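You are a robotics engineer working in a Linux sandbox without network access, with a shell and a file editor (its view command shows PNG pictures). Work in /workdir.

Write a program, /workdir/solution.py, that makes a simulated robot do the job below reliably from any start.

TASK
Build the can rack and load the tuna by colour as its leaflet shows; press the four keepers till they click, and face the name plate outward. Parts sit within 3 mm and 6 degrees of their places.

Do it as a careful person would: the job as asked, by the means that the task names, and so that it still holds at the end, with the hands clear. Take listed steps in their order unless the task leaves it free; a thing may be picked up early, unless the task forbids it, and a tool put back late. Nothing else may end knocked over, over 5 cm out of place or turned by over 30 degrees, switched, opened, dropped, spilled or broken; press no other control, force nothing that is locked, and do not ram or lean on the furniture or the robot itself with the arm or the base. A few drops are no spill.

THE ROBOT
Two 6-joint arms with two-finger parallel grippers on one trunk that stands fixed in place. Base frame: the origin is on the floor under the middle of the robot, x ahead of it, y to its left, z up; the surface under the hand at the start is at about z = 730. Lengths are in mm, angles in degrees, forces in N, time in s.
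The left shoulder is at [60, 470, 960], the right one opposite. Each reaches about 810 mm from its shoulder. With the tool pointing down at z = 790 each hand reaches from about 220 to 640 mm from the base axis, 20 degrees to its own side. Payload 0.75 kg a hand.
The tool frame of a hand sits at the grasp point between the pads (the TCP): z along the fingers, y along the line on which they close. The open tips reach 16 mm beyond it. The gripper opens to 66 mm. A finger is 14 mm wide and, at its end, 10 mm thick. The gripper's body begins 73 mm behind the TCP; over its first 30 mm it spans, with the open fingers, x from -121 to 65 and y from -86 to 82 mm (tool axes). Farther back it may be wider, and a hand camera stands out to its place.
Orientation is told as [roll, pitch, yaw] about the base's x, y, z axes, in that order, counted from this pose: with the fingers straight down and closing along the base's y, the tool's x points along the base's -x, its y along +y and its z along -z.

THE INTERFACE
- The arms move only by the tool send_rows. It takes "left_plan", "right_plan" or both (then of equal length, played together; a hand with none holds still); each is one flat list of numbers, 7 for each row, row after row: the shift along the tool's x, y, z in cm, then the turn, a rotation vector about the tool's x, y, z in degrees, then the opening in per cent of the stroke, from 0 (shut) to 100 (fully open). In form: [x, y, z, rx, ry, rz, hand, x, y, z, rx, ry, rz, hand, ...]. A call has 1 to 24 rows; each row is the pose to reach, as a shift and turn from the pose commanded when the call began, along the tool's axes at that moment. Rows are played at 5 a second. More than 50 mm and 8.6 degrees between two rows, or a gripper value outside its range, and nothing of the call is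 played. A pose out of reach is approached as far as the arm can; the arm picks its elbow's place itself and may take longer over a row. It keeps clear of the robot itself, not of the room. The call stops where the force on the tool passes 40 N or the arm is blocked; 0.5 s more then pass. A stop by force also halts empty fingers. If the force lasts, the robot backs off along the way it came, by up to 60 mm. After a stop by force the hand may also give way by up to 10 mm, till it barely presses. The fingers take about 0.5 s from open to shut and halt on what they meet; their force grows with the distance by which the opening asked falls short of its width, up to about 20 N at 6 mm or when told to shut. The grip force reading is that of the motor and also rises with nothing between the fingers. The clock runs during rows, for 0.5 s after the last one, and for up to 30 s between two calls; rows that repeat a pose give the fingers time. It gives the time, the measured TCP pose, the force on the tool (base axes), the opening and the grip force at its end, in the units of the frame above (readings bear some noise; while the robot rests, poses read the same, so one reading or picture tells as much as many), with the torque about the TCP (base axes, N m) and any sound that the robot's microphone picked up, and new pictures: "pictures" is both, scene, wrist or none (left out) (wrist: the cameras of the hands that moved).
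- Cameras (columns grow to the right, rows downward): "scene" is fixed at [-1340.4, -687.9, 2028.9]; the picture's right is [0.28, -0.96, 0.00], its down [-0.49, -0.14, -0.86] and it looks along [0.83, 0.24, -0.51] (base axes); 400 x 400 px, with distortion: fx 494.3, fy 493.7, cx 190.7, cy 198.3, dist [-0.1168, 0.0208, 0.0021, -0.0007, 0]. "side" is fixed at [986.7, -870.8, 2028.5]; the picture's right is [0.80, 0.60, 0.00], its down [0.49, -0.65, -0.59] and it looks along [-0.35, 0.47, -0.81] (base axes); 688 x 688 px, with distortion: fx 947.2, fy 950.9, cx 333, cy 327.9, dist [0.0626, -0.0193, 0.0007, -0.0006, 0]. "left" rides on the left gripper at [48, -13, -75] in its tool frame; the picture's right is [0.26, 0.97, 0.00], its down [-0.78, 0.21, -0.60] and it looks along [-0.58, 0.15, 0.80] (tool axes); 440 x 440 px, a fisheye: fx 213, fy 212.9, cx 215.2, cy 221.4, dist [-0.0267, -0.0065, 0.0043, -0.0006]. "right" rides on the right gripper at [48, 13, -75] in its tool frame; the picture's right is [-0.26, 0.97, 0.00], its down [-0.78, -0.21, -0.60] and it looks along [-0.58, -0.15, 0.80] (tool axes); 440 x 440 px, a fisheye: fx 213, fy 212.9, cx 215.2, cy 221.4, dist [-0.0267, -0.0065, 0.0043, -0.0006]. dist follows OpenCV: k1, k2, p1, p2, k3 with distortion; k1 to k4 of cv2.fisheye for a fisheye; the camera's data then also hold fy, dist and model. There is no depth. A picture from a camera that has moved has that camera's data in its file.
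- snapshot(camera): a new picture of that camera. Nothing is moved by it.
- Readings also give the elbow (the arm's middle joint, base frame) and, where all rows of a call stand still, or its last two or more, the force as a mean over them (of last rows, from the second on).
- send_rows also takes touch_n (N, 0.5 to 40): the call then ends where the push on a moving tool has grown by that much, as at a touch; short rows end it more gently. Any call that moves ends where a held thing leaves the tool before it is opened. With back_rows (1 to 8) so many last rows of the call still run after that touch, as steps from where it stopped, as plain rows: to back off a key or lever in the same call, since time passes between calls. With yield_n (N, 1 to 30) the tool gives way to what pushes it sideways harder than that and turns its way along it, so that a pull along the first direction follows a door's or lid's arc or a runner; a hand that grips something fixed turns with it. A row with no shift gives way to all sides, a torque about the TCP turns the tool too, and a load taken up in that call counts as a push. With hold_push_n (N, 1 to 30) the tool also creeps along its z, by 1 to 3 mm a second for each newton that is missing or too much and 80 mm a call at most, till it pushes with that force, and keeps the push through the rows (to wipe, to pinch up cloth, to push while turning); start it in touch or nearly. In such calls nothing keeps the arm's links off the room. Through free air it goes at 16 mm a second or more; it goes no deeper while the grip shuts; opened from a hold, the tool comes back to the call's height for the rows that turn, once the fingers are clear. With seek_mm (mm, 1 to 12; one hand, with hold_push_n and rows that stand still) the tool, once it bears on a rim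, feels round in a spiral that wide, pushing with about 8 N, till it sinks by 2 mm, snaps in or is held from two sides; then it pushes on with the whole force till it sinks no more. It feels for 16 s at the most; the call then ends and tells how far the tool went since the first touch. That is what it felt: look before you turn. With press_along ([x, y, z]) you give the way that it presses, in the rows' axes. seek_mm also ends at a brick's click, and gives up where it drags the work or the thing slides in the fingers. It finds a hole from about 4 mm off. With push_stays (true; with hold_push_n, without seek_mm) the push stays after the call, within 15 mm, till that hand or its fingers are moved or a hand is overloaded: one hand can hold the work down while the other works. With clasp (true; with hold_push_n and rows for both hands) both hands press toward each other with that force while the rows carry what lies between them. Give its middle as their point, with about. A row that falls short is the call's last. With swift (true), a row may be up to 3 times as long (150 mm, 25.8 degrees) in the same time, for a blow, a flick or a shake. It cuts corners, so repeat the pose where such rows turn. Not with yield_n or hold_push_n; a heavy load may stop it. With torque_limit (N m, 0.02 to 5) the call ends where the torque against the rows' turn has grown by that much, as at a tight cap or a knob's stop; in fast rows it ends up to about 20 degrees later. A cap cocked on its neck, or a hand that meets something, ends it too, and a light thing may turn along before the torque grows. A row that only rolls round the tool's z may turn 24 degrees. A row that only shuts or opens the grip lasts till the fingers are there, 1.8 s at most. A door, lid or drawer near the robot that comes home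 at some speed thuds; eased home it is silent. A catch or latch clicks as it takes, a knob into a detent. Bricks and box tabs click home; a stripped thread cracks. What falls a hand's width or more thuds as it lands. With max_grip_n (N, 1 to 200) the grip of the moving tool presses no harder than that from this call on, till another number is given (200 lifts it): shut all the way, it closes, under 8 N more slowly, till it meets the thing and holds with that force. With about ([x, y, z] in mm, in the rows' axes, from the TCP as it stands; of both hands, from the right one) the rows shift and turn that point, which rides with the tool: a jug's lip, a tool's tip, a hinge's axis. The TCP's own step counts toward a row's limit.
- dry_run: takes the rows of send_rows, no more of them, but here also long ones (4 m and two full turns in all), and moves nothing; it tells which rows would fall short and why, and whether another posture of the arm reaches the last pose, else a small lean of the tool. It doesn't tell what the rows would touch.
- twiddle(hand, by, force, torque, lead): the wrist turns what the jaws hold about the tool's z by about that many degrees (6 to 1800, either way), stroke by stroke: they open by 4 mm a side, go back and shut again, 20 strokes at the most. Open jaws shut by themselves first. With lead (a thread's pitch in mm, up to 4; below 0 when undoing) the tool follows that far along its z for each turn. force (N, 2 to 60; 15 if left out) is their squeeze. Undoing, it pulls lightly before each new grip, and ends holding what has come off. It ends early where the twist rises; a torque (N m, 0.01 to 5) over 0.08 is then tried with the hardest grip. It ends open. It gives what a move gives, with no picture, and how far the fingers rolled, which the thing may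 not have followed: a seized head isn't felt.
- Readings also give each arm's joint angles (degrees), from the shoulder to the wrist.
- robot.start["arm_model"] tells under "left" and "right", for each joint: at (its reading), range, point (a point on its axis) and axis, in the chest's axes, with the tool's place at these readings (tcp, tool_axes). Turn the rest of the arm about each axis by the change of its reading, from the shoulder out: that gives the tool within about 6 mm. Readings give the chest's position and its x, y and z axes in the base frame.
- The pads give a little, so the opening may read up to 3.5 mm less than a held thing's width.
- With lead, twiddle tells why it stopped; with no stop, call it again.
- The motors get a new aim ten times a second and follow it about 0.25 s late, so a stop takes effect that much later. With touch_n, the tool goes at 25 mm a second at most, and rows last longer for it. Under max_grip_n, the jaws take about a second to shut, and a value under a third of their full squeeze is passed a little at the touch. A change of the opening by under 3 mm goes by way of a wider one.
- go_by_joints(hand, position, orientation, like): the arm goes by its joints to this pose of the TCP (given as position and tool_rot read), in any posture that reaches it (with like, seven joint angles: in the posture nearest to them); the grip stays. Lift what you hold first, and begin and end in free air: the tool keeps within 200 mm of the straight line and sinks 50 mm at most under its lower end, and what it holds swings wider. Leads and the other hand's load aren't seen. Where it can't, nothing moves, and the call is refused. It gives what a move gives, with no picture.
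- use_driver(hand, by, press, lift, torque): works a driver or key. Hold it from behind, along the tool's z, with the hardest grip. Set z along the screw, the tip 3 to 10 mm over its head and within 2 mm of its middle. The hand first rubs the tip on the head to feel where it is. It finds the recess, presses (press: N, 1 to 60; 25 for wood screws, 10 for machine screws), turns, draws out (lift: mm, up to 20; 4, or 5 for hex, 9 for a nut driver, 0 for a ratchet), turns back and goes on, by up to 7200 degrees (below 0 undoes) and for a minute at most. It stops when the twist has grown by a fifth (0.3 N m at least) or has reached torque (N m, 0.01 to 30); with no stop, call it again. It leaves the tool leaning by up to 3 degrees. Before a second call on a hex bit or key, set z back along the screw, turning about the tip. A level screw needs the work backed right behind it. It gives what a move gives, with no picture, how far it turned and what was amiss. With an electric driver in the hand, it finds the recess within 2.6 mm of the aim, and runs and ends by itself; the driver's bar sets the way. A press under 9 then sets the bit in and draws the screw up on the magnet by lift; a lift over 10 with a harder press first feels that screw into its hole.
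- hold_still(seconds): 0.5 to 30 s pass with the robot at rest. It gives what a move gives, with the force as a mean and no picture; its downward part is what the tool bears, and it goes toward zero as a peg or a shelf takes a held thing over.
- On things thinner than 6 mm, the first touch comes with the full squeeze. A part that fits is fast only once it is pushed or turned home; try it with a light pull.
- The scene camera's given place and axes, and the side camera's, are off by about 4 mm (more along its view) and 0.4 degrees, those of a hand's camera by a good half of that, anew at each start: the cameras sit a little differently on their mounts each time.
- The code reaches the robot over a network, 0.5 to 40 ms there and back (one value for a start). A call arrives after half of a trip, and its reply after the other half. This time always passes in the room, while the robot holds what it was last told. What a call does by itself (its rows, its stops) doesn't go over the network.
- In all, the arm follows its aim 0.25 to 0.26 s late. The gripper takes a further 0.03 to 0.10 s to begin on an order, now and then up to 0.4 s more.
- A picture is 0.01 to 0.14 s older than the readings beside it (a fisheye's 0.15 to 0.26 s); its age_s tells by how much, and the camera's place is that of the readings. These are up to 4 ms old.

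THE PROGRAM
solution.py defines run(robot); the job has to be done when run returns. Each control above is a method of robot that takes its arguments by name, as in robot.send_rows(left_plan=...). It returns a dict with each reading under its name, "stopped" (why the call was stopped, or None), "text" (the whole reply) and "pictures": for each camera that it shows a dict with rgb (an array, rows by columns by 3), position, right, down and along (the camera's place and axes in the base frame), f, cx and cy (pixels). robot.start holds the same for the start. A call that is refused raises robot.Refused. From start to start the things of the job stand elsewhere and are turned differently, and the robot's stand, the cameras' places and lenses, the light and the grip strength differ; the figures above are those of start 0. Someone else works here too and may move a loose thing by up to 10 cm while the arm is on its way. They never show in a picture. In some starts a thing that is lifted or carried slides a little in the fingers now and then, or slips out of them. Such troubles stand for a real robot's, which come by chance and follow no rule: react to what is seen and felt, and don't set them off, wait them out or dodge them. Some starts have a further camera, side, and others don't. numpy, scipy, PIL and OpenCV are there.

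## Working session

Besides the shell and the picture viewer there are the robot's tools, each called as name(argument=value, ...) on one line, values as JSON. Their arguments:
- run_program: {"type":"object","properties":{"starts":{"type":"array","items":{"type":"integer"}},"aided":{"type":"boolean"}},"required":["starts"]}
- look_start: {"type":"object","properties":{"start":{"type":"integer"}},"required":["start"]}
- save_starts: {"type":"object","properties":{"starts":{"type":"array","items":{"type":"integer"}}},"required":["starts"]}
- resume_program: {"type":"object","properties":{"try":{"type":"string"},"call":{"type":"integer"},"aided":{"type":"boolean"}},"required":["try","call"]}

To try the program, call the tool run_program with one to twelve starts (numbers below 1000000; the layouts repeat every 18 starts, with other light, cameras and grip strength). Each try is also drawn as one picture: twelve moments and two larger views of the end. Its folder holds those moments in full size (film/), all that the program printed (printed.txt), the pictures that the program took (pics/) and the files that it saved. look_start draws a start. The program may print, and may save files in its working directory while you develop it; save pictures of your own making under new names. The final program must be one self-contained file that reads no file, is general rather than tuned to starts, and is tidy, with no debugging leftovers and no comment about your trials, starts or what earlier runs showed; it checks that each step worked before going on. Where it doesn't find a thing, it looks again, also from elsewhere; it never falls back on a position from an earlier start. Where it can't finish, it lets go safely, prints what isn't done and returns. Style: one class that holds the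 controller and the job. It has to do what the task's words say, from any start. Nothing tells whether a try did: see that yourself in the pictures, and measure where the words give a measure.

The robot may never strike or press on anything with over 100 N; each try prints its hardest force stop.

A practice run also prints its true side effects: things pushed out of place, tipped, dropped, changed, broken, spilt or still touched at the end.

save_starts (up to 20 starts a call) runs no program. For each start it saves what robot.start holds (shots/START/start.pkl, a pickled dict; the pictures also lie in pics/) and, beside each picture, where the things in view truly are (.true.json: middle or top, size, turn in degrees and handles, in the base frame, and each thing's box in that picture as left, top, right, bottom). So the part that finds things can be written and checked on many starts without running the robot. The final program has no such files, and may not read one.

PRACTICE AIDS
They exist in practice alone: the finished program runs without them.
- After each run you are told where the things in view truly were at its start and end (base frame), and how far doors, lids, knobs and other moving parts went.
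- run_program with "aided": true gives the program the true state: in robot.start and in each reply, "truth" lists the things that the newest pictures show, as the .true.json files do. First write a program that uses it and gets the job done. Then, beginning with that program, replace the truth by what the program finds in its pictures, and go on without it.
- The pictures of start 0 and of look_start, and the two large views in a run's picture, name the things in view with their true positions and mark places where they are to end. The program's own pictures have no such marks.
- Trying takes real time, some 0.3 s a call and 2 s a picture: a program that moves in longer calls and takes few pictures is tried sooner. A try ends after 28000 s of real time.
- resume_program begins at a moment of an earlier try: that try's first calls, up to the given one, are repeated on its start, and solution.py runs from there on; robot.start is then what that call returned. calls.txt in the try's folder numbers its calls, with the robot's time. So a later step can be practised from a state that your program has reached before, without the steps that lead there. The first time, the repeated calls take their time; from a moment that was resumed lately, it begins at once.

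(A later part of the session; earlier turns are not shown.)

```bash
cd /workdir; cat src/j5_skills.py; cat src/j6_job.py
```

```text
    # ------------------------------------------------------------ handling the parts

    def goal(self, place):
        """Where a place is; one that rests on another goes with that one's part."""
        if place.base and place.base.part:
            return self.where(place.base.part) @ inv(place.base.local) @ place.local
        return self.where(self.plinth) @ place.local

    def grab(self, part, step):
        """Bring the hand to the part, correcting by sight, and shut it. Whether it holds the part."""
        arm, grasp, first, giver = step.arm, step.grasp, self.where(part), part.parent
        offered = giver in self.arms

        def tool(back):
            return unrolled(part.kind, self.where(part), first) @ step.tool @ pose(-back * Z)

        def sighted(needed):
            seen = self.check(arm, part)
            return part.parent is giver and (offered or (seen if needed else seen is not False))

        near = next(back for back in range(4, 200, 4) if room(moved(tool(back), hand_balls(0)[:66]), [(part.shape, first)]) > 5)
        arm.grip = min(grasp.width + step.play, OPEN)
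        if self.travel(arm, tool(max(45, near + 10)), not offered):
            stages = [near] * (near < 32) + [0]
            if (all(sighted(True) and self.settle(arm, tool(back), step.play / 5) for back in stages)
                    and sighted(False) and self.settle(arm, tool(0), min(step.play / 4, 2.5), True)):
                if grasp.dip and not offered:
                    self.drive(arm, [self.joints(arm, tool(-grasp.dip))], [0 * Z])
                at = unrolled(part.kind, self.where(part), first) @ step.symmetry
                self.set_grip(arm, 0)
                if abs(arm.width + 0.7 - grasp.width) < min(3.5, 0.6 * grasp.width):
                    self.take_up(arm, part, grasp, at)
                    return True
                self.set_grip(arm, max(arm.width, grasp.width) + step.play)
            self.back_off(arm, 45)
        part.tried.append((arm.name, grasp.number))
        return False

    def take_up(self, arm, part, grasp, at):
        """From now on the part, which was at `at` before the fingers shut, rides with this hand."""
        hand = self.where(arm)
        self.leave_stand(part)
        self.believe(part, arm, hand @ squared(inv(hand) @ at, grasp.tool), (1.5, 0.4, 1.5), (1, 2, 1), hand @ pose(PAD))
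        arm.load, part.width, part.handled, part.lost, part.refused = part, grasp.width, True, False, 0

    def back_off(self, arm, distance):
        """Draw the hand back along its fingers, or as far as the arm allows."""
        return any(self.glide(arm, self.where(arm) @ pose(-share * distance * Z), 15) for share in (1, 0.7, 0.4))

    def holds(self, arm, *marks):
        """Whether the hand still holds its part; a picture tells how."""
        if arm.load:
            self.check(arm, arm.load, *marks)
        return arm.load is not None

    def lose(self, arm):
        """The hand's part has slipped out; it is to be looked for below."""
        part, arm.load = arm.load, None
        below = pose((*apply(self.where(part), part.shape.middle)[:2], TABLE + MAT), yaw=yaw_of(self.where(part)))
        self.believe(part, None, below @ part.kind.rests[-1], 20, 20)
        part.lost, part.tried = True, []

    def pick(self, step):
        arm, part = step.arm, step.part
        if self.grab(part, step):
            part.home = inv(self.where(self.mat)) @ self.where(part)
            self.glide(arm, shifted(self.where(arm), part.kind.lift * Z), 8)
            self.holds(arm)
        else:
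            part.lost, part.failures = True, part.failures + 1

    def hand_over(self, part, step):
        """Pass the part to the other hand in the air."""
        giver, taker, width = part.parent, step.arm, part.width
        offer = step.at @ inv(part.local)
        if apart(self.laden_balls(giver, self.joints(giver, offer)), self.laden_balls(taker, taker.q)) < 60:
            self.park(taker)
        if self.travel(giver, offer, False) and self.holds(giver) and self.grab(part, step):
            giver.load = None
            self.set_grip(giver, width + 12)
            self.back_off(giver, 60)
            self.park(giver)
            self.holds(taker)
        elif giver.load:
            part.failures += 0.5
            self.park(taker)

    def put(self, part, place, step):
        """Carry the part over its place, line it up by sight and seat it. Whether it sits."""
        arm, kind, first = part.parent, part.kind, part.local
        marks = [self.plinth] + [other.part for other in self.places if other.part and other.name in ('side', 'rod')]

        def tool(by):
            return self.goal(place) @ by @ step.tool @ first @ inv(unrolled(kind, part.local, first))

        def lined_up(by):
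            for _ in range(3):
                if not (self.glide(arm, tool(by)) and self.holds(arm, *marks)):
                    return False
                if np.linalg.norm(apply(self.where(arm), PAD) - apply(tool(by), PAD)) < 2.5:
                    break
            return True

        def hovering():
            return self.travel(arm, tool(pose(kind.lift * Z))) and self.holds(arm, *marks)

        if not hovering() or (self.plinth.misses and not (self.check_plinth(arm) and hovering())):
            return False
        ways, drift = [seating(kind, attempt) for attempt in range(8)], 0.0
        ways = [way for way in ways if all(strain(self.joints(arm, tool(by)), 4.0) < np.inf for by in way)]
        for attempt, (*way, home) in enumerate(ways[:4]):
            clicks = self.clicks
            if not lined_up(way[0]):
                break
            self.seat(arm, [tool(by) for by in (*way, shifted(home, -drift * Y))], kind.push)
            for push in (16, 28) if place.name == 'keeper' else ():
                if arm.load and self.clicks == clicks and self.height(part, place) < 7.5:
                    self.seat(arm, [tool(home)], push)
            if not self.holds(arm, *marks):
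                break
            aside = kind.rolls * self.offset(part, place)[0][1]
            drift += 0.6 * np.clip(aside, -3, 3)
            sunk = self.height(part, place) < min(3 + step.drop + 1.5 * attempt, 8) and abs(aside) < 1.1 + 0.25 * attempt
            if self.clicks > clicks or (sunk and place.name != 'keeper'):
                place.unlatched = False
                self.let_go(arm, step.play, 5.0 * (place.name == 'keeper'))
                return True
        if arm.load:
            self.glide(arm, shifted(self.where(arm), (kind.entry + 10) * Z), 8)
        return False

    def check_plinth(self, arm):
        """Clear the view and see whether the plinth is where it was; if not, look for it."""
        self.park(arm)
        middle = self.where(self.plinth)[:3, 3]
        view = self.look_at(middle, 280, 10)
        return (view and self.observe(view, self.plinth) and self.plinth.share > 0.55) or self.find_plinth(middle) is not None

    def seat(self, arm, tools, push):
        """Go slowly through the tool poses and end by pushing down with this force."""
        stops = [stop for a, b in zip([self.where(arm), *tools], tools) for stop in between(a, b, 1.5, 1.0)]
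        ramp = np.linspace(0, 1, int(push / 3) + 3)[1:]
        pushes = np.outer(np.r_[np.zeros(len(stops)), ramp], -push * Z)
        return self.drive(arm, [self.joints(arm, stop) for stop in stops + stops[-1:] * len(ramp)], pushes)

    def offset(self, part, place):
        return misfit(part.kind, inv(self.goal(place)) @ self.where(part))

    def height(self, part, place):
        """How far the part's highest end stands above where it belongs."""
        return apply(inv(self.goal(place)) @ self.where(part), np.outer((1, -1), part.kind.ends))[:, 2].max()

    def let_go(self, arm, play, push=0.0):
        """Ease the hand's push to this force, open it and draw it back."""
        part, arm.load = arm.load, None
        self.drive(arm, [arm.q], [-push * Z])
        self.believe(part, self.plinth, self.where(part), 1.5, 1.5)
        self.set_grip(arm, part.width + min(play, 12))
        self.back_off(arm, 55)

    def set_down(self, part):
        """Put a held part back where it was, or else on a free spot of the mat."""
        arm, kind, things, mat = part.parent, part.kind, self.things(), self.where(self.mat)
        rests = [*kind.rests[::-1], pose(axes=self.where(part)[:3, :3])]
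        rests = [shifted(rest, -apply(rest, kind.shape.corners)[:, 2].min() * Z) for rest in rests]
        spots = sorted(self.mat.kind.spots[::3], key=lambda spot: np.linalg.norm(apply(mat, spot) - self.where(part)[:3, 3]))
        ats = (mat @ pose(spot, yaw=yaw) @ rest for spot in spots for yaw in range(0, 360, 45) for rest in rests)
        clear = (at for at in ats if room(moved(shifted(at, 20 * Z), kind.balls), things) > 19)
        for at in itertools.islice(itertools.chain([mat @ part.home], clear), 400):
            for step in self.stations(arm, part, at, [self.as_held(part)], kind.taking, 3.0):
                way = [at @ by for by in seating(kind, 0)] if at[2, 2] > 0.99 else [at]
                if self.travel(arm, shifted(at, (kind.lift + 5) * Z) @ step.tool) and self.seat(arm, [stop @ step.tool for stop in way], 1.0):
                    self.let_go(arm, step.play)
                    self.believe(part, None, self.where(part), 3, 3)
                if not arm.load:
                    return

    def sits(self, part, place, leeway=0.0):
        shift, angle = self.offset(part, place)
        return (np.abs(shift) < (3.5, 1.9 + leeway if place.name == 'can' else 2.8, 3.5)).all() and np.linalg.norm(angle) < 5

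    def judge(self, arm, part, place):
        """Count the place as filled if the part is seen to sit in it, or was heard to latch."""
        latched = place.name == 'keeper'
        seen = self.check(arm, part, self.plinth)
        for tilt, heading in ((25, 0), (25, 45), (25, -45)):
            if latched or (seen and self.sits(part, place)):
                break
            view = self.look_at(self.goal(place)[:3, 3], 230, tilt, heading)
            if view:
                self.observe(view, self.plinth)
                seen = self.observe(view, part, SLACKS)
        if latched:
            self.believe(part, self.plinth, self.goal(place), 0.7, 1.0)
        if latched or (seen and self.sits(part, place)):
            part.place, place.part = place, part
        else:
            part.place, place.part, part.lost, part.failures = None, None, not seen, part.failures + 1

    def press(self, place):
        """Push a keeper home with the shut fingertips; one that is home already stays silent."""
        part = place.part
        steps = [step for arm in self.arms for step in self.stations(arm, part, self.goal(place), part.kind.presses, skews(), 3.0)]
        for step in sorted(steps, key=lambda step: step.cost)[:3]:
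            arm, clicks = step.arm, self.clicks
            arm.grip = 0

            def tool(height):
                return self.goal(place) @ pose(height * Z) @ step.tool

            if self.travel(arm, tool(40)):
                self.check(arm, place.base.part, self.plinth, part)
                pressed = self.settle(arm, tool(7), 1.5) and self.seat(arm, [tool(0)], 18)
                borne = np.linalg.norm(self.where(arm)[:3, 3] - tool(0)[:3, 3]) < 9
                self.back_off(arm, 45)
                if self.clicks > clicks or (pressed and borne):
                    place.unlatched = False
                    return

    # ------------------------------------------------------------ the job

    def survey(self):
        """Find the plinth, the mat and the parts on and beside it."""
        view = self.find_plinth((530, -30))
        if view is None:
            return False
        self.lay_mat(view)
        standing = ['rod', 'side', 'plate', 'can']
        for number, look in enumerate(TOUR + ROUND[:10]):
            if number < len(TOUR) or self.lacking(standing):
                self.look_over(*look, self.lacking(standing) + [self.kinds['keeper']], 'standing')
        return True

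    def loose(self, place):
        """The parts that could fill the place; if one of them is in a hand, only that."""
        parts = [part for part in self.parts if part.kind.name == place.name and place.colour in (None, part.colour)]
        return [part for part in parts if part.parent in self.arms] or [part for part in parts if not part.place and part.failures < 9]

    def fetch(self, place, parts):
        """Pick up the part that gets to the place best, or first take a closer look at one."""
        lost, astray = [part for part in parts if part.lost], [part for part in parts if part.handled]
        steps = None if lost else astray and self.plan(astray, place) or self.plan(parts, place)
        if steps is None:
            part = min(lost or parts, key=lambda part: part.failures)
            part.failures += 3 * (not lost)
            self.inspect(part)
        elif place.name == 'keeper' and not steps[0].part.inspected:
            self.inspect(steps[0].part)
        else:
            self.pick(steps[0])

    def deliver(self, place, part):
        """Take a held part one stage nearer to its place; where that keeps failing, it is set down for a new start."""
        arm, failures, steps = part.parent, part.failures, self.plan([part], place)
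        if steps and len(steps) > 2:
            self.hand_over(part, steps[1])
        elif steps and self.put(part, place, steps[1]):
            self.judge(arm, part, place)
        else:
            part.failures, part.refused = part.failures + 1, part.refused + 1
        if arm.load and (steps is None or part.failures // 4 > failures // 4):
            self.set_down(part)

    def fill(self, place):
        """Bring a fitting part to the place, stage by stage, from however things stand."""
        looks = ((look, way) for tour in (TOUR, ROUND) for way in ('lying', 'tumbled') for look in tour)
        for _ in range(30):
            while not (place.part or self.loose(place)) and (search := next(looks, None)):
                self.look_over(*search[0], [self.kinds[place.name]], search[1])
            parts = self.loose(place)
            if place.part or not parts:
                break
            if parts[0].parent in self.arms:
                self.deliver(place, parts[0])
            else:
                self.fetch(place, parts)
        if all(other.part for other in self.places if other.name == place.name):
            for phantom in [part for part in self.parts if part.kind.name == place.name and not part.place]:
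                self.forget(phantom)
        for keeper in self.places:
            if keeper.part and keeper.unlatched:
                self.press(keeper)
        return place.part is not None

    def review(self):
        """Look at the rack from both sides; a part that was seen amiss and never in its place is counted as not done."""
        verdicts = {place.number: [] for place in self.places}
        for y in (-60, 60):
            view = self.look_at(apply(self.where(self.plinth), (-20, y, 60)), 260, 25)
            for place in self.places if view and self.observe(view, self.plinth) else ():
                if place.name in ('can', 'plate'):
                    seen = self.observe(view, place.part, SLACKS)
                    verdicts[place.number] += [] if seen is None else [seen and self.sits(place.part, place, 0.5)]
        for place in self.places:
            if verdicts[place.number] and not any(verdicts[place.number]):
                self.judge(view.arm, place.part, place)
        return all(place.part for place in self.places)

    def work(self):
        if self.survey():
            for _ in range(3):
                if not all(self.fill(place) for place in self.places) or self.review():
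                    break

    def finish(self):
        """Empty the hands, take them away and tell what is not done."""
        for arm in self.arms:
            if arm.load:
                self.set_down(arm.load)
            self.park(arm)
        undone = [f"{place.colour or ''} {place.name} at {place.local[:2, 3].round().tolist()}".strip()
                  for place in self.places if place.unlatched or not place.part]
        print('Not done: ' + ', '.join(undone) if undone else 'The rack is built and loaded.')


def run(robot):
    job = Job(robot)
    try:
        job.work()
    except robot.Refused as refusal:
        print('A call was refused:', refusal)
    job.finish()
```

```bash
cd /workdir; cat src/j2_drive.py; cat dev/u8.py dev/u9.py dev/t.py
```

```text
    # ------------------------------------------------------------ driving the arms

    def listen(self, reply):
        """Count the clicks; after a pop, any of the keepers may have come loose."""
        for line in reply['text'].splitlines():
            if line.startswith('heard'):
                self.clicks += 'snap' in line or 'click' in line
                for place in self.places if 'pop' in line else ():
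                    place.unlatched = place.name == 'keeper'

    def read(self, reply):
        """Take in a call's readings; a hand that has moved has a new wobble. False if a part was dropped."""
        self.listen(reply)
        for arm in self.arms:
            q = angles(arm, tool_pose(reply, arm.name))
            moved_by = np.abs(q - arm.q).max()
            if moved_by > 0.3:
                kept = 0.9 * np.exp(-moved_by / 40)
                arm.local = nudged(np.eye(4), kept * gap(arm.local, np.eye(4)))
                self.cov[arm.slot] *= kept
                self.cov[:, arm.slot] *= kept
                self.cov[arm.slot, arm.slot] += np.diag(WOBBLE ** 2) * (1 - kept ** 2)
            arm.q, arm.width, arm.readings = q, reply[arm.name + '_width'], reply[arm.name + '_joint angles']
        emptied = [arm for arm in self.arms if arm.load and arm.grip == 0 and arm.width < 0.4 * arm.load.width]
        for arm in emptied:
            self.lose(arm)
        return not emptied

    def aim_for(self, arm, q, push):
        """What to command so that the joints read q while the tool pushes with this force."""
        sag, play = lag(arm, q)
        tool = chain(arm, q)[0]
        if arm.load:
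            sag = sag + give(arm, q, -arm.load.kind.weight * Z, apply(tool @ arm.load.local, arm.load.kind.centre))
        return chain(arm, q - sag + arm.way * play + arm.trim + give(arm, q, push, apply(tool, PAD)))[0]

    def synchronise(self, arm):
        """Rows count from the pose last commanded, which is unknown at the start and after a stop."""
        arm.way = np.zeros(6)
        aim = self.aim_for(arm, arm.q, 0 * Z)
        told = Rotation.from_matrix(aim[:3, :3] @ DOWN).as_euler('xyz', degrees=True)
        with contextlib.suppress(self.robot.Refused):
            reply = self.robot.go_by_joints(hand=arm.name, position=aim[:3, 3].tolist(), orientation=told.tolist(),
                                            like=list(arm.readings))
            arm.in_step = not reply['stopped']
            self.read(reply)
        arm.aim = aim if arm.in_step else chain(arm, arm.q)[0]

    def play(self, arm, aims):
        """Send tool poses as rows, long steps in parts. False if a call was stopped, fell short or dropped a part."""
        aims = [aim for a, b in zip([arm.aim, *aims], aims) for aim in between(a, b, 48, 8.3)]
        for first in range(0, len(aims), 24):
            batch = aims[first:first + 24]
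            steps, arm.aim = [inv(arm.aim) @ aim for aim in batch], batch[-1]
            rows = [float(x) for step in steps for x in (*step[:3, 3] / 10, *turn_vector(step), 100 * arm.grip / OPEN)]
            reply = self.robot.send_rows(**{arm.name + '_plan': rows})
            halted = reply['stopped'] or 'out of reach' in reply['text']
            arm.in_step = arm.in_step and not halted
            if not self.read(reply) or halted:
                return False
        return True

    def drive(self, arm, path, pushes=None):
        """Go through these readings of the joints, allowing for sag and friction. Free moves trim that allowance."""
        if not arm.in_step:
            self.synchronise(arm)
        if not all(usable(q) for q in path) or np.abs(np.diff([arm.q, *path], axis=0)).max() > 40:
            return False
        before = now = arm.q
        aims = []
        for q, push in zip(path, np.zeros((len(path), 3)) if pushes is None else pushes):
            moving = np.abs(q - now) > 0.04
            arm.way, now = np.where(moving, np.sign(q - now), arm.way), np.where(moving, q, now)
            aims.append(self.aim_for(arm, q, push))
        if not self.play(arm, aims + aims[-1:]):
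            return False
        if pushes is not None:
            return True
        if np.abs(path[-1] - arm.q).max() > 4:
            arm.in_step = False
            return False
        followed = (arm.q - before) * arm.way > 0.1
        arm.trim += followed * np.clip(path[-1] - arm.q, -0.5, 0.5) * (0.15, 0.25, 0.25, 0.1, 0.1, 0.1)
        return True

    def glide(self, arm, tool, speed=12.0):
        """Take the tool to this pose on a straight line, by `speed` mm a row."""
        return self.drive(arm, [self.joints(arm, stop) for stop in between(self.where(arm), tool, speed, speed / 3)])

    def set_grip(self, arm, width):
        arm.grip = min(width, OPEN)
        if not arm.in_step:
            self.synchronise(arm)
        self.play(arm, [arm.aim] * 2)

    def balls(self, arm, q, width):
        """Balls that fill the hand and the forearm."""
        tool, origins, _ = chain(arm, q + arm.offsets)
        forearm = np.column_stack([origins[2] + np.outer(np.arange(6) / 5, origins[4] - origins[2]), np.full(6, 42)])
        return np.vstack([moved(tool @ arm.local, hand_balls(round(width))), forearm])

    def laden_balls(self, arm, q):
        balls = self.balls(arm, q, arm.width)
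        return np.vstack([balls, moved(self.hand_at(arm, q) @ arm.load.local, arm.load.kind.balls)]) if arm.load else balls

    def route(self, arm, goal):
        """Corners of a free way through joint space, or None. It keeps high above the mat if it can."""
        things, other = self.things(), np.vstack([self.laden_balls(self.other(arm), self.other(arm).q), self.clutter()])
        up = np.array([0, -1, 0.3, 0, 0, 0])

        def spaces(q):
            balls = self.laden_balls(arm, q)
            return np.array([room(balls, things), 0.6 * apart(balls, other), min(balls[:, 2] - balls[:, 3]) - TABLE - 75])

        def free(corners, heeded):
            if any(strain(q, 3.0) == np.inf for q in corners[1:-1]):
                return False
            path = paced(arm, corners, 18)
            gone = 14.0 * np.arange(len(path))[:, None]
            needed = np.minimum(22, np.minimum(ends[0] + 0.15 * gone, ends[1] + 0.15 * gone[::-1]) - 3)
            return all((spaces(path[k]) > needed[k])[:heeded].all() for k in self.random.permutation(len(path)))

        def retreats(q):
            stops = [self.joints(arm, self.hand_at(arm, q) @ pose(-back * Z)) for back in (50, 100)]
            return [[]] + [[stop] for stop in stops + [q + by * up for by in (6, 12, 20, 32)] if np.abs(stop - q).max() < 45]

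        ends = spaces(arm.q), spaces(goal)
        vias = [a + b for a, b in itertools.product(retreats(arm.q), retreats(goal))]
        vias += [[(arm.q + goal) / 2 + by * up] for by in (6, 12, 20, 32)]
        vias.sort(key=lambda via: len(paced(arm, [arm.q, *via, goal], 31)))
        vias += [[q + 15 * up + self.random.normal(size=6) * (12, 10, 15, 15, 15, 15) for q in (arm.q, goal)] for _ in range(60)]
        ways = [[arm.q, *via, goal] for via in vias]
        return next((way for heeded, count in ((3, 40), (2, None)) for way in ways[:count] if free(way, heeded)), None)

    def travel(self, arm, tool, park_other=True):
        """Take the tool to this pose through free air."""
        goal, other = self.joints(arm, tool), self.other(arm)
        if not usable(goal):
            return False
        if park_other and apart(self.laden_balls(arm, goal), self.laden_balls(other, other.q)) < 90:
            self.park(other)
        corners = self.route(arm, goal)
        if corners is None and park_other and self.park(other):
            corners = self.route(arm, goal)
        return corners is not None and self.drive(arm, paced(arm, corners, 31))

    def park(self, arm):
        tool = pose((400, 400 * arm.side, 1010), DOWN)
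        return np.abs(self.joints(arm, tool) - arm.q).max() < 5 or self.travel(arm, tool, False)

    def settle(self, arm, tool, within, there=False):
        """Go to the pose, unless nearly `there`, and again while the fingertips rest farther than this from it."""
        for attempt in range(3):
            if (attempt or there) and np.linalg.norm(apply(self.where(arm), PAD) - apply(tool, PAD)) < within:
                break
            if not self.glide(arm, tool):
                return False
        return True
exec(open('/workdir/dev/state.py').read())
for a in sys.argv[1:]:
    r,n=a.split(':'); n=int(n); job=getstate('01'+r[0]+'_start'+r[1:],n); place=job.places[n]; t=time.time()
    pl=job.plan(job.loose(place),place); print(a,'%.0fs'%(time.time()-t),pl and [step(s) for s in pl],pl and (pl[-1].drop,job.joints(pl[-1].arm,job.goal(place)@pl[-1].tool).round(1)),flush=True)
exec(open('/workdir/dev/state.py').read())
job=getstate('015_start130',9); part=job.loose(job.places[9])[1]; K=part.kind; R=job.arms[1]
S=job.stations(R,part,job.where(part),K.grasps,LOOSE,3); print([step(s) for s in S])
for given in [g for g in K.grasps if g.width==22 and g.tool[1,1]+g.tool[0,1]>0][::1]:
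    held=moved(given.tool,np.vstack([hand_balls(round(given.width+play)) for play in (0,12)])); out=[]
    for taken in K.grasps:
        taking=np.vstack([moved(pose(-back*Z),hand_balls(round(taken.width+play))) for back,play in ((0,0),(0,16),(20,16))])
        for g in K.symmetries@taken.tool:
            wide=np.linalg.norm((given.tool-g)[:3]@(0,0,-200,1))
            if wide>220: out.append((round(apart(held,moved(g,taking)),1),apply(g,PAD).round().tolist(),g[:3,2].round(1).tolist(),taken.width))
    out.sort(key=lambda o:-o[0]); print(apply(given.tool,PAD).round(),given.tool[:3,2].round(1),out[:2],[o for o in out if o[3]==18.4][:1])


# ---- dev tail
import pickle, time, traceback, os
ONLY = None
STATE = None
DROP = {}
CAP = 800
#CONFIG
T0 = time.time()
class Tap:
    def __init__(s, robot):
        s.r, s.start, s.Refused, s.rec, s.t, s.truth, s.pics = robot, robot.start, robot.Refused, [], 0, {}, 0
    def __getattr__(s, name):
        def call(**k):
            if len(s.rec) > CAP: raise RuntimeError('cap')
            reply = getattr(s.r, name)(**k)
            s.rec.append((name, k, {a: ({c: {e: f for e, f in d.items() if e != 'rgb'} for c, d in b.items()} if a == 'pictures' and b else b) for a, b in reply.items()}))
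            s.t = reply.get('time', s.t); s.last = reply if 'time' in reply else getattr(s, 'last', None)
            if name == 'snapshot': s.pics += 1; s.truth = reply.get('truth') or []
            extra = [l for l in reply.get('text', '').split('\n') if any(w in l.lower() for w in ('sound', 'click', 'thud', 'heard', 'short', 'reach'))]
            if reply.get('stopped') or extra: log('!! %s %s %s' % (name, reply.get('stopped'), extra))
            return reply
        return call
LOG = Record(f=None, depth=0, job=None, hook=None)
def log(text):
    r = LOG.job.robot
    LOG.f.write('%3d p%-3d %4.0fs %s%s\n' % (len(r.rec), r.pics, r.t, ' ' * LOG.depth, text)); LOG.f.flush()
def v(a, n=1): return '(' + ' '.join('%.*f' % (n, x) for x in np.ravel(a)) + ')'
def tag(x):
    if isinstance(x, Record):
        if hasattr(x, 'grasp'): return '%s[%s]%s c%.1f play%s' % (x.arm.name[0].upper(), v(apply(x.grasp.tool, PAD), 0), v(x.grasp.tool[:3, 2]), x.cost, getattr(x, 'play', ''))
        if hasattr(x, 'kind'): return '%s%d' % (x.kind.name, x.slot.start // 6)
        if hasattr(x, 'shoulder'): return x.name[0].upper()
        if hasattr(x, 'number'): return '#%d%s' % (x.number, x.name)
        if hasattr(x, 'rgb'): return 'view'
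        return getattr(x, 'name', 'rec')
    if isinstance(x, list): return '[' + ', '.join(map(tag, x[:4])) + ']' if x and not isinstance(x[0], (np.ndarray, tuple)) else '[%d]' % len(x)
    if isinstance(x, np.ndarray): return v(x[:3, 3] if x.shape == (4, 4) else x, 0)
    if isinstance(x, float): return '%.1f' % x
    return '' if callable(x) else str(x)
WORDS = {'side': 'stepped side', 'rod': 'collared rod', 'can': 'tuna', 'plate': 'name plate', 'plinth': 'plinth'}
def state(job, part):
    at = job.where(part); out = 'share %.2f' % part.share
    if part.parent in job.arms: out += ' held ' + v(gap(inv(part.local), part.grip0)) if hasattr(part, 'grip0') else ''
    place = getattr(job, 'current', None)
    if place is not None and job.plinth:
        rel = inv(job.goal(place)) @ at
        if np.linalg.norm(rel[:3, 3]) < 60: out += ' vs place ' + ''.join(map(v, misfit(part.kind, rel)))
    truth = job.robot.truth or []; mid = apply(at, part.shape.middle)
    same = [t for t in truth if WORDS.get(part.kind.name, '?') in t['name'] and 'centre' in t]; pl = [t for t in truth if 'plinth' in t['name']]
    if same:
        t = min(same, key=lambda t: np.linalg.norm(mid - t['centre'])); err = mid - t['centre']
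        if pl: err = err - (apply(job.where(job.plinth), (0, 0, -10)) - pl[0]['centre'])
        out += ' err%s %s tilt %s' % ('P' if pl else '', v(err), t.get('tilt'))
    return out
def wrap_method(name, after=None, before=False):
    f = getattr(Job, name)
    def g(self, *a, **k):
        if before: log('%s %s' % (name, ' '.join(map(tag, a)))); LOG.depth += 1
        t0 = time.process_time(); out = f(self, *a, **k)
        if before: LOG.depth -= 1
        text = after(self, out, *a) if after else ''
        if text is not None: log('%s%s -> %s %s%s' % (name, '' if before else ' ' + ' '.join(map(tag, a[:2])), tag(out), text, ' [%.0fs cpu]' % (time.process_time() - t0) if time.process_time() - t0 > 8 else ''))
        if LOG.hook: LOG.hook(self, name, out, a)
        return out
    setattr(Job, name, g)
def after_grab(job, out, part, step):
    if out: part.grip0 = inv(part.local)
    return 'width %.1f' % step.arm.width
def force(job, arm): return 'F' + v(job.robot.last[arm.name + '_wrist_force'], 0)
_fill = Job.fill
def fill(job, place):
    if ONLY is not None and place.number not in ONLY: return True
    job.current = place
    if not place.part:
        pickle.dump(({k: x for k, x in vars(job).items() if k != 'robot'}, len(job.robot.rec)), open('state%02d.pkl' % place.number, 'wb'))
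    return _fill(job, place)
Job.fill = fill
for n in ('fill', 'put', 'hand_over', 'pick', 'inspect', 'look_over', 'press', 'set_down', 'review', 'find_plinth', 'finish'):
    if hasattr(Job, n): wrap_method(n, lambda *a: None, True)
wrap_method('grab', after_grab)
wrap_method('plan'); wrap_method('lose'); wrap_method('forget')
wrap_method('discover', lambda j, o, *a: ' '.join('%s%s%.2f' % (p.colour or '', v(j.where(p)[:3, 3], 0), p.share) for p in o) if o else None)
wrap_method('check', lambda j, o, arm, part, *a: state(j, part) + ''.join(' MISS' + tag(m) for m in a if m.misses))
wrap_method('seat', lambda j, o, arm, tools, *a: 'left ' + v(apply(j.where(arm), PAD) - apply(tools[-1], PAD)) + force(j, arm) + ' push %.0f' % a[0])
wrap_method('judge', lambda j, o, arm, part, place: 'OK' if place.part else 'REJECTED')
for n in ('travel', 'glide'): wrap_method(n, lambda j, o, *a: None if o else '')
wrap_method('synchronise', lambda j, o, arm: None if arm.in_step else 'NOT IN STEP')
OBS, VIEWS, CUR = [], {}, Record(part=None)
_fit, _match, _picture = fit_shape, Job.match, Job.picture
def fit_shape(view, shape, at, cov, others=()):
    f = _fit(view, shape, at, cov, others)
    if CUR.part: OBS.append(Record(pic=LOG.job.robot.pics, call=len(LOG.job.robot.rec), tag=tag(CUR.part), shape=shape, at=at, cov=cov, others=[(s, a.astype(np.float32)) for s, a in others], fit=Record(**vars(f))))
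    return f
def match(s, view, part):
    CUR.part = part; o = _match(s, view, part); CUR.part = None; return o
def picture(s, arm):
    v = _picture(s, arm)
    VIEWS[s.robot.pics] = Record(focal=v.focal, centre=v.centre, dist=v.dist, free=np.packbits(v.free), balance=arm.balance, camera=s.camera(arm), name=arm.name, parts=[(tag(p), p.shape, s.where(p)) for p in s.parts],
        job=pickle.dumps(Record(arms=[Record(q=a.q, local=a.local, offsets=a.offsets, mount=a.mount, width=a.width) for a in s.arms])))
    return v
Job.match, Job.picture = match, picture
_put = Job.put
def put(s, part, place, step):
    by = DROP.pop(place.number, None)
    if by is not None:
        arm = part.parent; s.travel(arm, shifted(s.where(arm), np.array(by, float))); log('TEST DROP'); s.set_grip(arm, OPEN); s.set_grip(arm, 0)
        return False
    return _put(s, part, place, step)
Job.put = put
def run(robot):
    LOG.f = open('log.txt', 'w'); tap = Tap(robot)
    if STATE:
        job = Job.__new__(Job); vars(job).update(pickle.load(open(STATE, 'rb'))[0]); job.robot = tap
    else: job = Job(tap)
    LOG.job = job
    try:
        if STATE: job.survey = lambda: True
        job.work(); job.finish()
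    except Exception:
        log(traceback.format_exc())
    finally:
        pickle.dump((robot.start, tap.rec), open('rec.pkl', 'wb')); pickle.dump((OBS, VIEWS), open('obs.pkl', 'wb'))
        if job.plinth: pickle.dump([(tag(p), p.colour, p.place and p.place.number, job.where(p)) for p in job.parts], open('end.pkl', 'wb'))
    print('done', sum(p.part is not None for p in job.places), len(tap.rec), 'cpu %.0f wall %.0f' % (time.process_time(), time.time() - T0))
```

```bash
cd /workdir; cat src/e_hand.py; cat src/j3_find.py; cat dev/state.py
```

```text
# ---------------------------------------------------------------- the hands (tool frame)

OPEN = 66.0
PAD, TIP = np.array([3.5, 0.0, 7.0]), 15.7  # the middle of the grip; how far the fingers reach
FINGER = (  # convex pieces, as x, depth behind the pad's face, z
    [(x, t, 14.5) for x in (-1.1, 8.5) for t in (0, 2.3)]
    + [(-17, 4, -30), (-17, 21, -30), (18, 4, -30), (18, 21, -30), (-27, 6, -57), (-27, 25, -57), (24, 6, -57), (24, 26, -57)],
    [(x, t, z) for t in (5.5, 27) for x, z in ((19, -38), (29, -51), (31, -57), (29, -63), (24, -76), (-22, -76), (-27, -57))])


def finger(points, width, side):
    return (np.asarray(points, float) + (-0.3, width / 2, 1.2)) * (1, side, 1)


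def stated_mount(reply, name):
    picture = reply['pictures'][name]
    axes = Rotation.from_matrix(np.array([picture[k] for k in ('right', 'down', 'along')]).T).as_matrix()
    return inv(tool_pose(reply, name)) @ pose(picture['position'], axes)


def finger_outline(width, far):
    """The dark edges that the fingers show to their own camera, from which finger `far` is the farther."""
    shape = new_shape('black')
    for side in (-1, 1):
        lines = [((-1.9, 0.2, 12.6), (-23.7, 6.2, -48), (1, 1, 0)), ((0.8, 0, 14.5), (6.6, 0, 14.5), (0, 1, -1)),
                 ((9, 3.2, 12.3), (15.8, 17, -21.1), (-1, -1, 0))]
        if side == far:
            lines += [((13, 7.1, -57.4), (19, 7.1, -57.4), (0, 0, -1)), ((8.3, 4.7, -33), (10.4, 5.8, -44), (1, 0, 0))]
        for a, b, bright in lines:
            add_line(shape, finger(a, width, side), finger(b, width, side), X - Z, X - Z, np.multiply(bright, (1, side, 1)))
    return add_block(shape, (0, 0, -200), (1, 1, -199))


def hide_fingers(view, mount, width):
    """Take the hand's own fingers and rail out of the view's free pixels."""
    mask = np.zeros(view.free.shape, np.uint8)
    for piece, side in itertools.product(FINGER, (-1, 1)):
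        corners = apply(inv(mount), finger(piece, width, side))
        shares = np.linspace(0, 1, 7)[:, None, None, None]
        pixels = project(view, corners[:, None] * shares + corners * (1 - shares)).reshape(-1, 2)
        cv2.fillConvexPoly(mask, cv2.convexHull(pixels.round().astype(np.int32)), 1)
    mask[int(view.centre[1] + 0.65 * view.focal[1]):] = 1
    view.free &= cv2.dilate(mask, np.ones((7, 7), np.uint8)) == 0


@functools.cache
def hand_shape(width):
    shape = new_shape('dark')
    for side in (-1, 1):
        add_solid(shape, finger(FINGER[0][:4] + FINGER[0][8:], width, side))
    for low, high in (((-27, -80, -105), (31, 80, -60)), ((-120, -26, -148), (24, 26, -97)), ((-38, -38, -235), (38, 38, -100))):
        add_block(shape, low, high)
    return shape


@functools.cache
def hand_balls(width):
    """Balls that fill the fingers at this opening, followed by those of the gripper's body."""
    balls = []
    for side, z in itertools.product((-1, 1), (13.3, 10, 6, 1, -5, -12, -20, -29, -39, -50, -62)):
        inner, outer = 0.098 * (14.5 - z), min(2.3 + 0.414 * (14.5 - z), 27)
        back, front = -1.1 - 0.36 * min(14.5 - z, 72), 8.5 + 0.21 * (14.5 - z) + 6 * (z < -45)
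        r = (outer - inner) / 2
        for x in np.linspace(back + 0.8 * r, front - 0.8 * r, 3):
            balls.append([*finger((x, inner + r, z), width, side), r])
    balls += [[x, y, -88, 21] for x in (-10, 14) for y in np.linspace(-66, 66, 7)]
    balls += [[54, y, -85, 16] for y in (-13, 13)] + [[-50, 0, -125, 20]]
    balls += [[x, y, z, 23] for x, z in ((-78, -120), (-94, -113), (-103, -130), (-82, -132)) for y in (-10, 10)]
    return np.array(balls + [[-5, 0, z, 40] for z in (-135, -170, -205)])

    # ------------------------------------------------------------ finding the parts

    def viewpoint(self, arm, target, distance, sight):
        """Cost and tool pose for a look at the target, as nearly along `sight` as the arm allows."""
        options = []
        for tilt, heading, roll in itertools.product(range(0, 61, 10), range(-80, 81, 20), range(-180, 180, 30)):
            axes = turn(Z * heading) @ turn(-Y * tilt) @ DOWN
            off = np.degrees(np.arccos(min(1, axes[:, 2] @ sight)))
            if off < 45 and (tilt or not heading):
                tool = pose(target - distance * axes[:, 2], axes @ turn(Z * roll) @ turn(Y * 12)) @ pose(-arm.mount[:3, 3])
                q = self.joints(arm, tool)
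                options.append((off + 10 * strain(q) + 0.06 * np.abs(q - arm.q).max(), q, tool))
        things, clutter = self.things(), self.clutter()
        for cost, q, tool in sorted(options, key=lambda option: option[0]):
            if cost < np.inf and room(balls := self.balls(arm, q, OPEN), things) > 25 and apart(balls, clutter) > 15:
                return cost, tool
        return np.inf, None

    def look_at(self, target, distance, tilt=20, heading=0, arms=None):
        """A view of the target by the empty hand that gets there best, or None."""
        sight = turn(Z * heading) @ turn(-Y * tilt) @ -Z
        options = [(*self.viewpoint(arm, target, distance, sight), arm) for arm in arms or self.arms if not arm.load]
        for cost, tool, arm in sorted(options, key=lambda option: option[0] - 0.02 * option[2].side * target[1]):
            arm.grip = OPEN
            if tool is not None and self.travel(arm, tool):
                return self.picture(arm)
        return None

    def floor(self, places, anywhere=True):
        """The height of the ground at these places; nan where no part is looked for, on the mat or anywhere near it."""
        if self.mat is None:
            return np.full(len(places), TABLE + MAT)
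        places = np.column_stack([places[:, :2], np.full(len(places), TABLE)])
        on_mat = apply(inv(self.where(self.mat)), places)[:, :2]
        x, y = (np.abs(on_mat) - self.mat.shape.corners[-1, :2]).T
        beside = anywhere & (x < np.where(on_mat[:, 0] < 0, 30, 90)) & (y < 170)
        heights = np.where(np.maximum(x, y) < 0, TABLE + MAT, np.where(beside, TABLE, np.nan))
        if self.plinth in self.parts:
            inside = np.abs(apply(inv(self.where(self.plinth)), places)[:, :2]) < self.plinth.shape.corners[-1, :2]
            heights[inside.all(axis=1)] += 20 if anywhere else np.nan
        return heights

    def taken(self, kind, at, itself=None):
        """Whether a part there would lie inside one that is known."""
        others = [part for part in self.parts if part not in (self.mat, itself) and not part.lost]
        things, middle = [(part.shape, self.where(part)) for part in others], apply(at, kind.shape.middle)
        things += [(stand.shape, self.where(stand)) for stand in self.fixtures if stand.parent in others and stand.parent.kind is not kind]
        twins = [apply(self.where(part), kind.shape.middle) for part in others if part.kind is kind]
        return (room(moved(at, kind.balls), things) < -5 or room(np.array([[*middle, 0]]), things) < 1
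                or any(np.linalg.norm(twin - middle) < 20 for twin in twins))

    def candidates(self, view, kind, way, doubt):
        """Fits, best first, of parts of this kind that the view shows whole: 'standing', 'lying' any way or 'tumbled'."""
        camera, screens, fits = self.camera(view.arm), self.screens(view.arm, None), []
        root = np.kron(np.eye(2), camera[:3, :3].T) * np.r_[4, 4, doubt[0], doubt[1], doubt[1], 150 / kind.shape.radius]
        if kind.shape.look == 'dark':
            view = masked(view, [(self.mat.kind.rim, inv(camera) @ self.where(self.mat))])
        unknown = masked(view, [(part.shape, inv(camera) @ self.where(part)) for part in self.parts if part.kind.grasps and not part.lost])
        floor, tumbled = functools.partial(self.floor, anywhere=way != 'standing'), way == 'tumbled'
        for rest in {'standing': kind.rests[:1], 'lying': kind.rests, 'tumbled': kind.rests[bool(kind.stand):]}[way]:
            for rough, twin in itertools.product(sweep(unknown, kind.shape, rest, camera, floor, 2 * kind.count + 8, tumbled), kind.twins):
                rough, at = rough @ twin, inv(camera) @ rough @ twin
                if self.taken(kind, rough) or in_view(view, kind.shape, at, screens) < 0.55:
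                    continue
                stand = [(kind.stand, at)] if kind.stand and rest is kind.rests[0] else []
                fit = fit_shape(view, kind.shape, at, root @ root.T, screens + stand)
                if fit.seen < kind.least or fit.paint < kind.paint or fit.weakest < 0.3 or (kind.name == 'rod' and not fit.whole):
                    continue
                fit.colour = label_colour(view, kind, fit.at, screens + stand) if kind.colours else None
                fit.at, fit.stands = camera @ fit.at, bool(stand)
                if not tumbled:
                    fit.at = pose((*fit.at[:2, 3], rough[2, 3]), turn(Z * yaw_of(fit.at[:3, :3] @ rough[:3, :3].T)) @ rough[:3, :3])
                if fit.merit > kind.sure + 0.07 * tumbled + 0.2 * (fit.colour == 'white') and (fit.colour or not kind.colours):
                    fits.append(fit)
        return sorted(fits, key=lambda fit: -fit.merit - 0.3 * fit.weakest)

    def discover(self, view, kind, way):
        """Add the parts of this kind that the view shows and that are not known yet."""
        found, doubt = [], (10, 7) if way == 'tumbled' else kind.doubt
        for fit in self.candidates(view, kind, 'lying' if way == 'standing' and not kind.stand else way, doubt):
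            if not self.taken(kind, fit.at) and len(found) < kind.count:
                part = self.add_part(kind, fit.at, (8, 8, doubt[0]), (doubt[1], doubt[1], 4))
                part.colour = fit.colour
                if fit.stands:
                    self.fixtures.append(Record(shape=kind.stand, parent=part, local=np.eye(4)))
                if self.observe(view, part):
                    found.append(part)
                else:
                    self.forget(part)
        return found + self.discover(view, kind, way) if found and self.lacking([kind.name]) else found

    def forget(self, part):
        self.parts = [other for other in self.parts if other is not part]
        self.fixtures = [fixture for fixture in self.fixtures if fixture.parent is not part]

    def recognise(self, view):
        """Learn from all known things in the view; a loose part that is missed twice running is forgotten."""
        for part in list(self.parts):
            seen = self.observe(view, part) if part.parent not in self.arms else None
            at = inv(self.camera(view.arm)) @ self.where(part)
            plain = seen is False and in_view(view, part.shape, at, self.screens(view.arm, part)) > 0.8 and np.linalg.norm(at[:3, 3]) < 340
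            part.misses = 0 if seen else part.misses + plain
            if part.misses >= 2 and not (part.place or part.lost or part.parent in self.arms) and part not in (self.plinth, self.mat):
                self.forget(part)

    def find_plinth(self, near):
        """Look for the plinth round this place; what stands on it is believed to go with it. The view that shows it, or None."""
        kind, known = self.kinds['plinth'], self.parts
        for x, y in ((0, 0), (-60, 0), (60, 0), (0, -120), (0, 120), (0, -240), (0, 240), (-120, 0)):
            view = self.look_at(np.array([near[0] + x, near[1] + y, TABLE + MAT]), 300, 10)
            self.parts = [part for part in known if not self.plinth or self.plinth not in (part, part.parent)]
            fits = self.candidates(view, kind, 'lying', (10, 3)) if view else []
            self.parts = known
            if fits:
                self.plinth = self.plinth or self.add_part(kind, fits[0].at, 0, 0)
                self.believe(self.plinth, None, fits[0].at, (15, 15, 0.5), (0.15, 0.15, 4), pose(fits[0].at[:3, 3]))
                if self.observe(view, self.plinth):
                    return view
        return None

    def lay_mat(self, view):
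        """The mat lies across the table, somewhere under the plinth."""
        self.mat = self.add_part(mat_kind(), pose((*self.where(self.plinth)[:2, 3], TABLE + MAT)), (35, 20, 0.5), (0.1, 0.1, 1.5))
        self.fixtures.append(Record(shape=surroundings(), parent=self.mat, local=np.eye(4)))
        self.observe(view, self.mat)
        spots = np.mgrid[-200:300:20, -600:-200:20, 23:124:20, 14:15].reshape(4, -1).T
        self.unexplored = spots[(spots[:, 0] > 190) | (spots[:, 1] < -430)]

    def lacking(self, names):
        return [self.kinds[name] for name in names if sum(part.kind.name == name for part in self.parts) < self.kinds[name].count]

    def look_over(self, spot, tilt, heading, kinds, way):
        """Look at a spot of the mat for parts of these kinds."""
        view = self.look_at(apply(self.where(self.mat), (*spot, 0)), 280, tilt, heading)
        if view:
            self.recognise(view)
            for kind in kinds:
                self.discover(view, kind, way)

    def inspect(self, part):
        """Find a loose part anew from close by, however it lies now; failing that, look round its place."""
        kind, target = part.kind, apply(self.where(part), part.shape.middle)
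        looks = [(110 + 1.4 * kind.shape.radius, 30, 0), (280, 10, 0)] + [(280, 30, -50), (280, 30, 50), (380, 10, 0)] * part.lost
        self.leave_stand(part)
        for number, (distance, tilt, heading) in enumerate(looks):
            view = self.look_at(target, distance, tilt, heading)
            if view:
                self.forget(part)
                self.recognise(view)
                found = self.discover(view, kind, 'lying')
                found = found or self.discover(view, kind, 'tumbled') if part.lost and part.handled and number < 4 else found
                found = [new for new in found if kind.name != 'can' or new.colour == part.colour]
                for new in sorted(found, key=lambda new: np.linalg.norm(apply(self.where(new), kind.shape.middle) - target))[:1]:
                    if part.lost or np.linalg.norm(apply(self.where(new), kind.shape.middle) - target) < 25:
                        vars(new).update(tried=part.tried, handled=part.handled, inspected=not (part.lost and number),
                                         failures=part.failures + (number and not part.lost))
                        return
        self.forget(part)

    def leave_stand(self, part):
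        for fixture in self.fixtures:
            if fixture.parent is part:
                fixture.parent, fixture.local = self.mat, inv(self.where(self.mat)) @ self.where(part)

    def check(self, arm, part, *marks):
        """Take a picture and learn from it, first where the marks are. Whether the part was seen."""
        view = self.picture(arm)
        for mark in marks:
            self.loosen(mark, (0.15, 0.15, 0), 0.1 if mark.place else (0, 0, 0.03))
            mark.misses = (mark.misses + 1) * (self.observe(view, mark) is False)
        return self.observe(view, part, SLACKS)
exec(open('/workdir/dev/tools.py').read()); exec(open('/workdir/dev/cand.py').read())
def getstate(run,n,fresh=True):
    run=glob.glob('/workdir/runs/'+run+'*')[0]; job=Job.__new__(Job); vars(job).update(pickle.load(open(run+'/state%02d.pkl'%n,'rb'))[0]); job.robot=None
    if fresh:
        job.kinds={k.name:k for k in (plinth_kind(),side_kind(),rod_kind(),can_kind(),keeper_kind(),plate_kind())}
        for p in job.parts: p.kind=job.kinds.get(p.kind.name,p.kind)
    return job
def name(p): return '%s%d'%(p.kind.name,p.slot.start//6)
def step(s): return '%s%s%s c%.1f p%s sk%.0f'%(s.arm.name[0].upper(),apply(s.grasp.tool,PAD).round().astype(int),s.grasp.tool[:3,2].round(1),s.cost,getattr(s,'play',''),np.linalg.norm(turn_vector(inv(s.symmetry@s.grasp.tool)@s.tool)) if hasattr(s,'symmetry') else 0)
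def getview(run,job,n):
    run=glob.glob('/workdir/runs/'+run+'*')[0]
    if run not in _OBS: _OBS[run]=pickle.load(open(run+'/obs.pkl','rb'))
    d=_OBS[run][1][n]; files=sorted(f for f in glob.glob(run+'/p/*.png') if not os.path.basename(f).startswith('000'))
    for a,b in zip(job.arms,pickle.loads(d.job).arms): vars(a).update(vars(b))
    rgb=cv2.imread(files[n-1])[...,::-1].astype(np.float32)*d.balance
    return Record(rgb=rgb.astype(np.float32),focal=d.focal,centre=d.centre,dist=d.dist,free=np.unpackbits(d.free)[:440*440].reshape(440,440)>0,kept={},arm=job.arms[d.name=='right'])
_OBS={}
```

```bash
cd /workdir; export OMP_NUM_THREADS=1; timeout 500 python dev/u9.py 2>&1 | cut -c1-330 | head -60
```

```text
['R[ 0 10 -8][ 0.  -0.7  0.7] c4.0 p10.0 sk0']
[ 0.  8. -7.] [0.  1.  0.3] [(np.float64(4.0), [0.0, 0.0, 3.0], [0.0, 0.0, -1.0], 18.4), (np.float64(4.0), [0.0, 0.0, 3.0], [0.0, 0.0, -1.0], 18.4)] [(np.float64(4.0), [0.0, 0.0, 3.0], [0.0, 0.0, -1.0], 18.4)]
[ 0.  8. -7.] [0.  0.9 0.5] [(np.float64(3.4), [0.0, 0.0, 3.0], [-0.3, 0.0, -1.0], 18.4), (np.float64(3.4), [0.0, 0.0, 3.0], [0.3, -0.0, -1.0], 18.4)] [(np.float64(3.4), [0.0, 0.0, 3.0], [-0.3, 0.0, -1.0], 18.4)]
[ 0.  6. -8.] [0.  0.7 0.7] [(np.float64(4.4), [0.0, 0.0, 3.0], [0.0, 0.0, -1.0], 18.4), (np.float64(4.4), [0.0, 0.0, 3.0], [0.0, 0.0, -1.0], 18.4)] [(np.float64(4.4), [0.0, 0.0, 3.0], [0.0, 0.0, -1.0], 18.4)]
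[ 0.  8. -9.] [0. 0. 1.] [(np.float64(4.0), [0.0, 0.0, 3.0], [0.0, 0.0, -1.0], 18.4), (np.float64(4.0), [0.0, 0.0, 3.0], [0.0, 0.0, -1.0], 18.4)] [(np.float64(4.0), [0.0, 0.0, 3.0], [0.0, 0.0, -1.0], 18.4)]
[ 0.  8. -9.] [ 0.  -0.3  1. ] [(np.float64(3.7), [0.0, 0.0, 3.0], [0.0, 0.0, -1.0], 18.4), (np.float64(3.7), [0.0, 0.0, 3.0], [0.0, 0.0, -1.0], 18.4)] [(np.float64(3.7), [0.0, 0.0, 3.0], [0.0, 0.0, -1.0], 18.4)]
[ 0.  9. -9.] [ 0.  -0.5  0.9] [(np.float64(3.9), [0.0, 0.0, 3.0], [0.0, 0.0, -1.0], 18.4), (np.float64(3.9), [0.0, 0.0, 3.0], [0.0, 0.0, -1.0], 18.4)] [(np.float64(3.9), [0.0, 0.0, 3.0], [0.0, 0.0, -1.0], 18.4)]
[ 0. 10. -8.] [ 0.  -0.7  0.7] [(np.float64(4.4), [0.0, 0.0, 3.0], [0.0, 0.0, -1.0], 18.4), (np.float64(4.4), [0.0, 0.0, 3.0], [0.0, 0.0, -1.0], 18.4)] [(np.float64(4.4), [0.0, 0.0, 3.0], [0.0, 0.0, -1.0], 18.4)]
```

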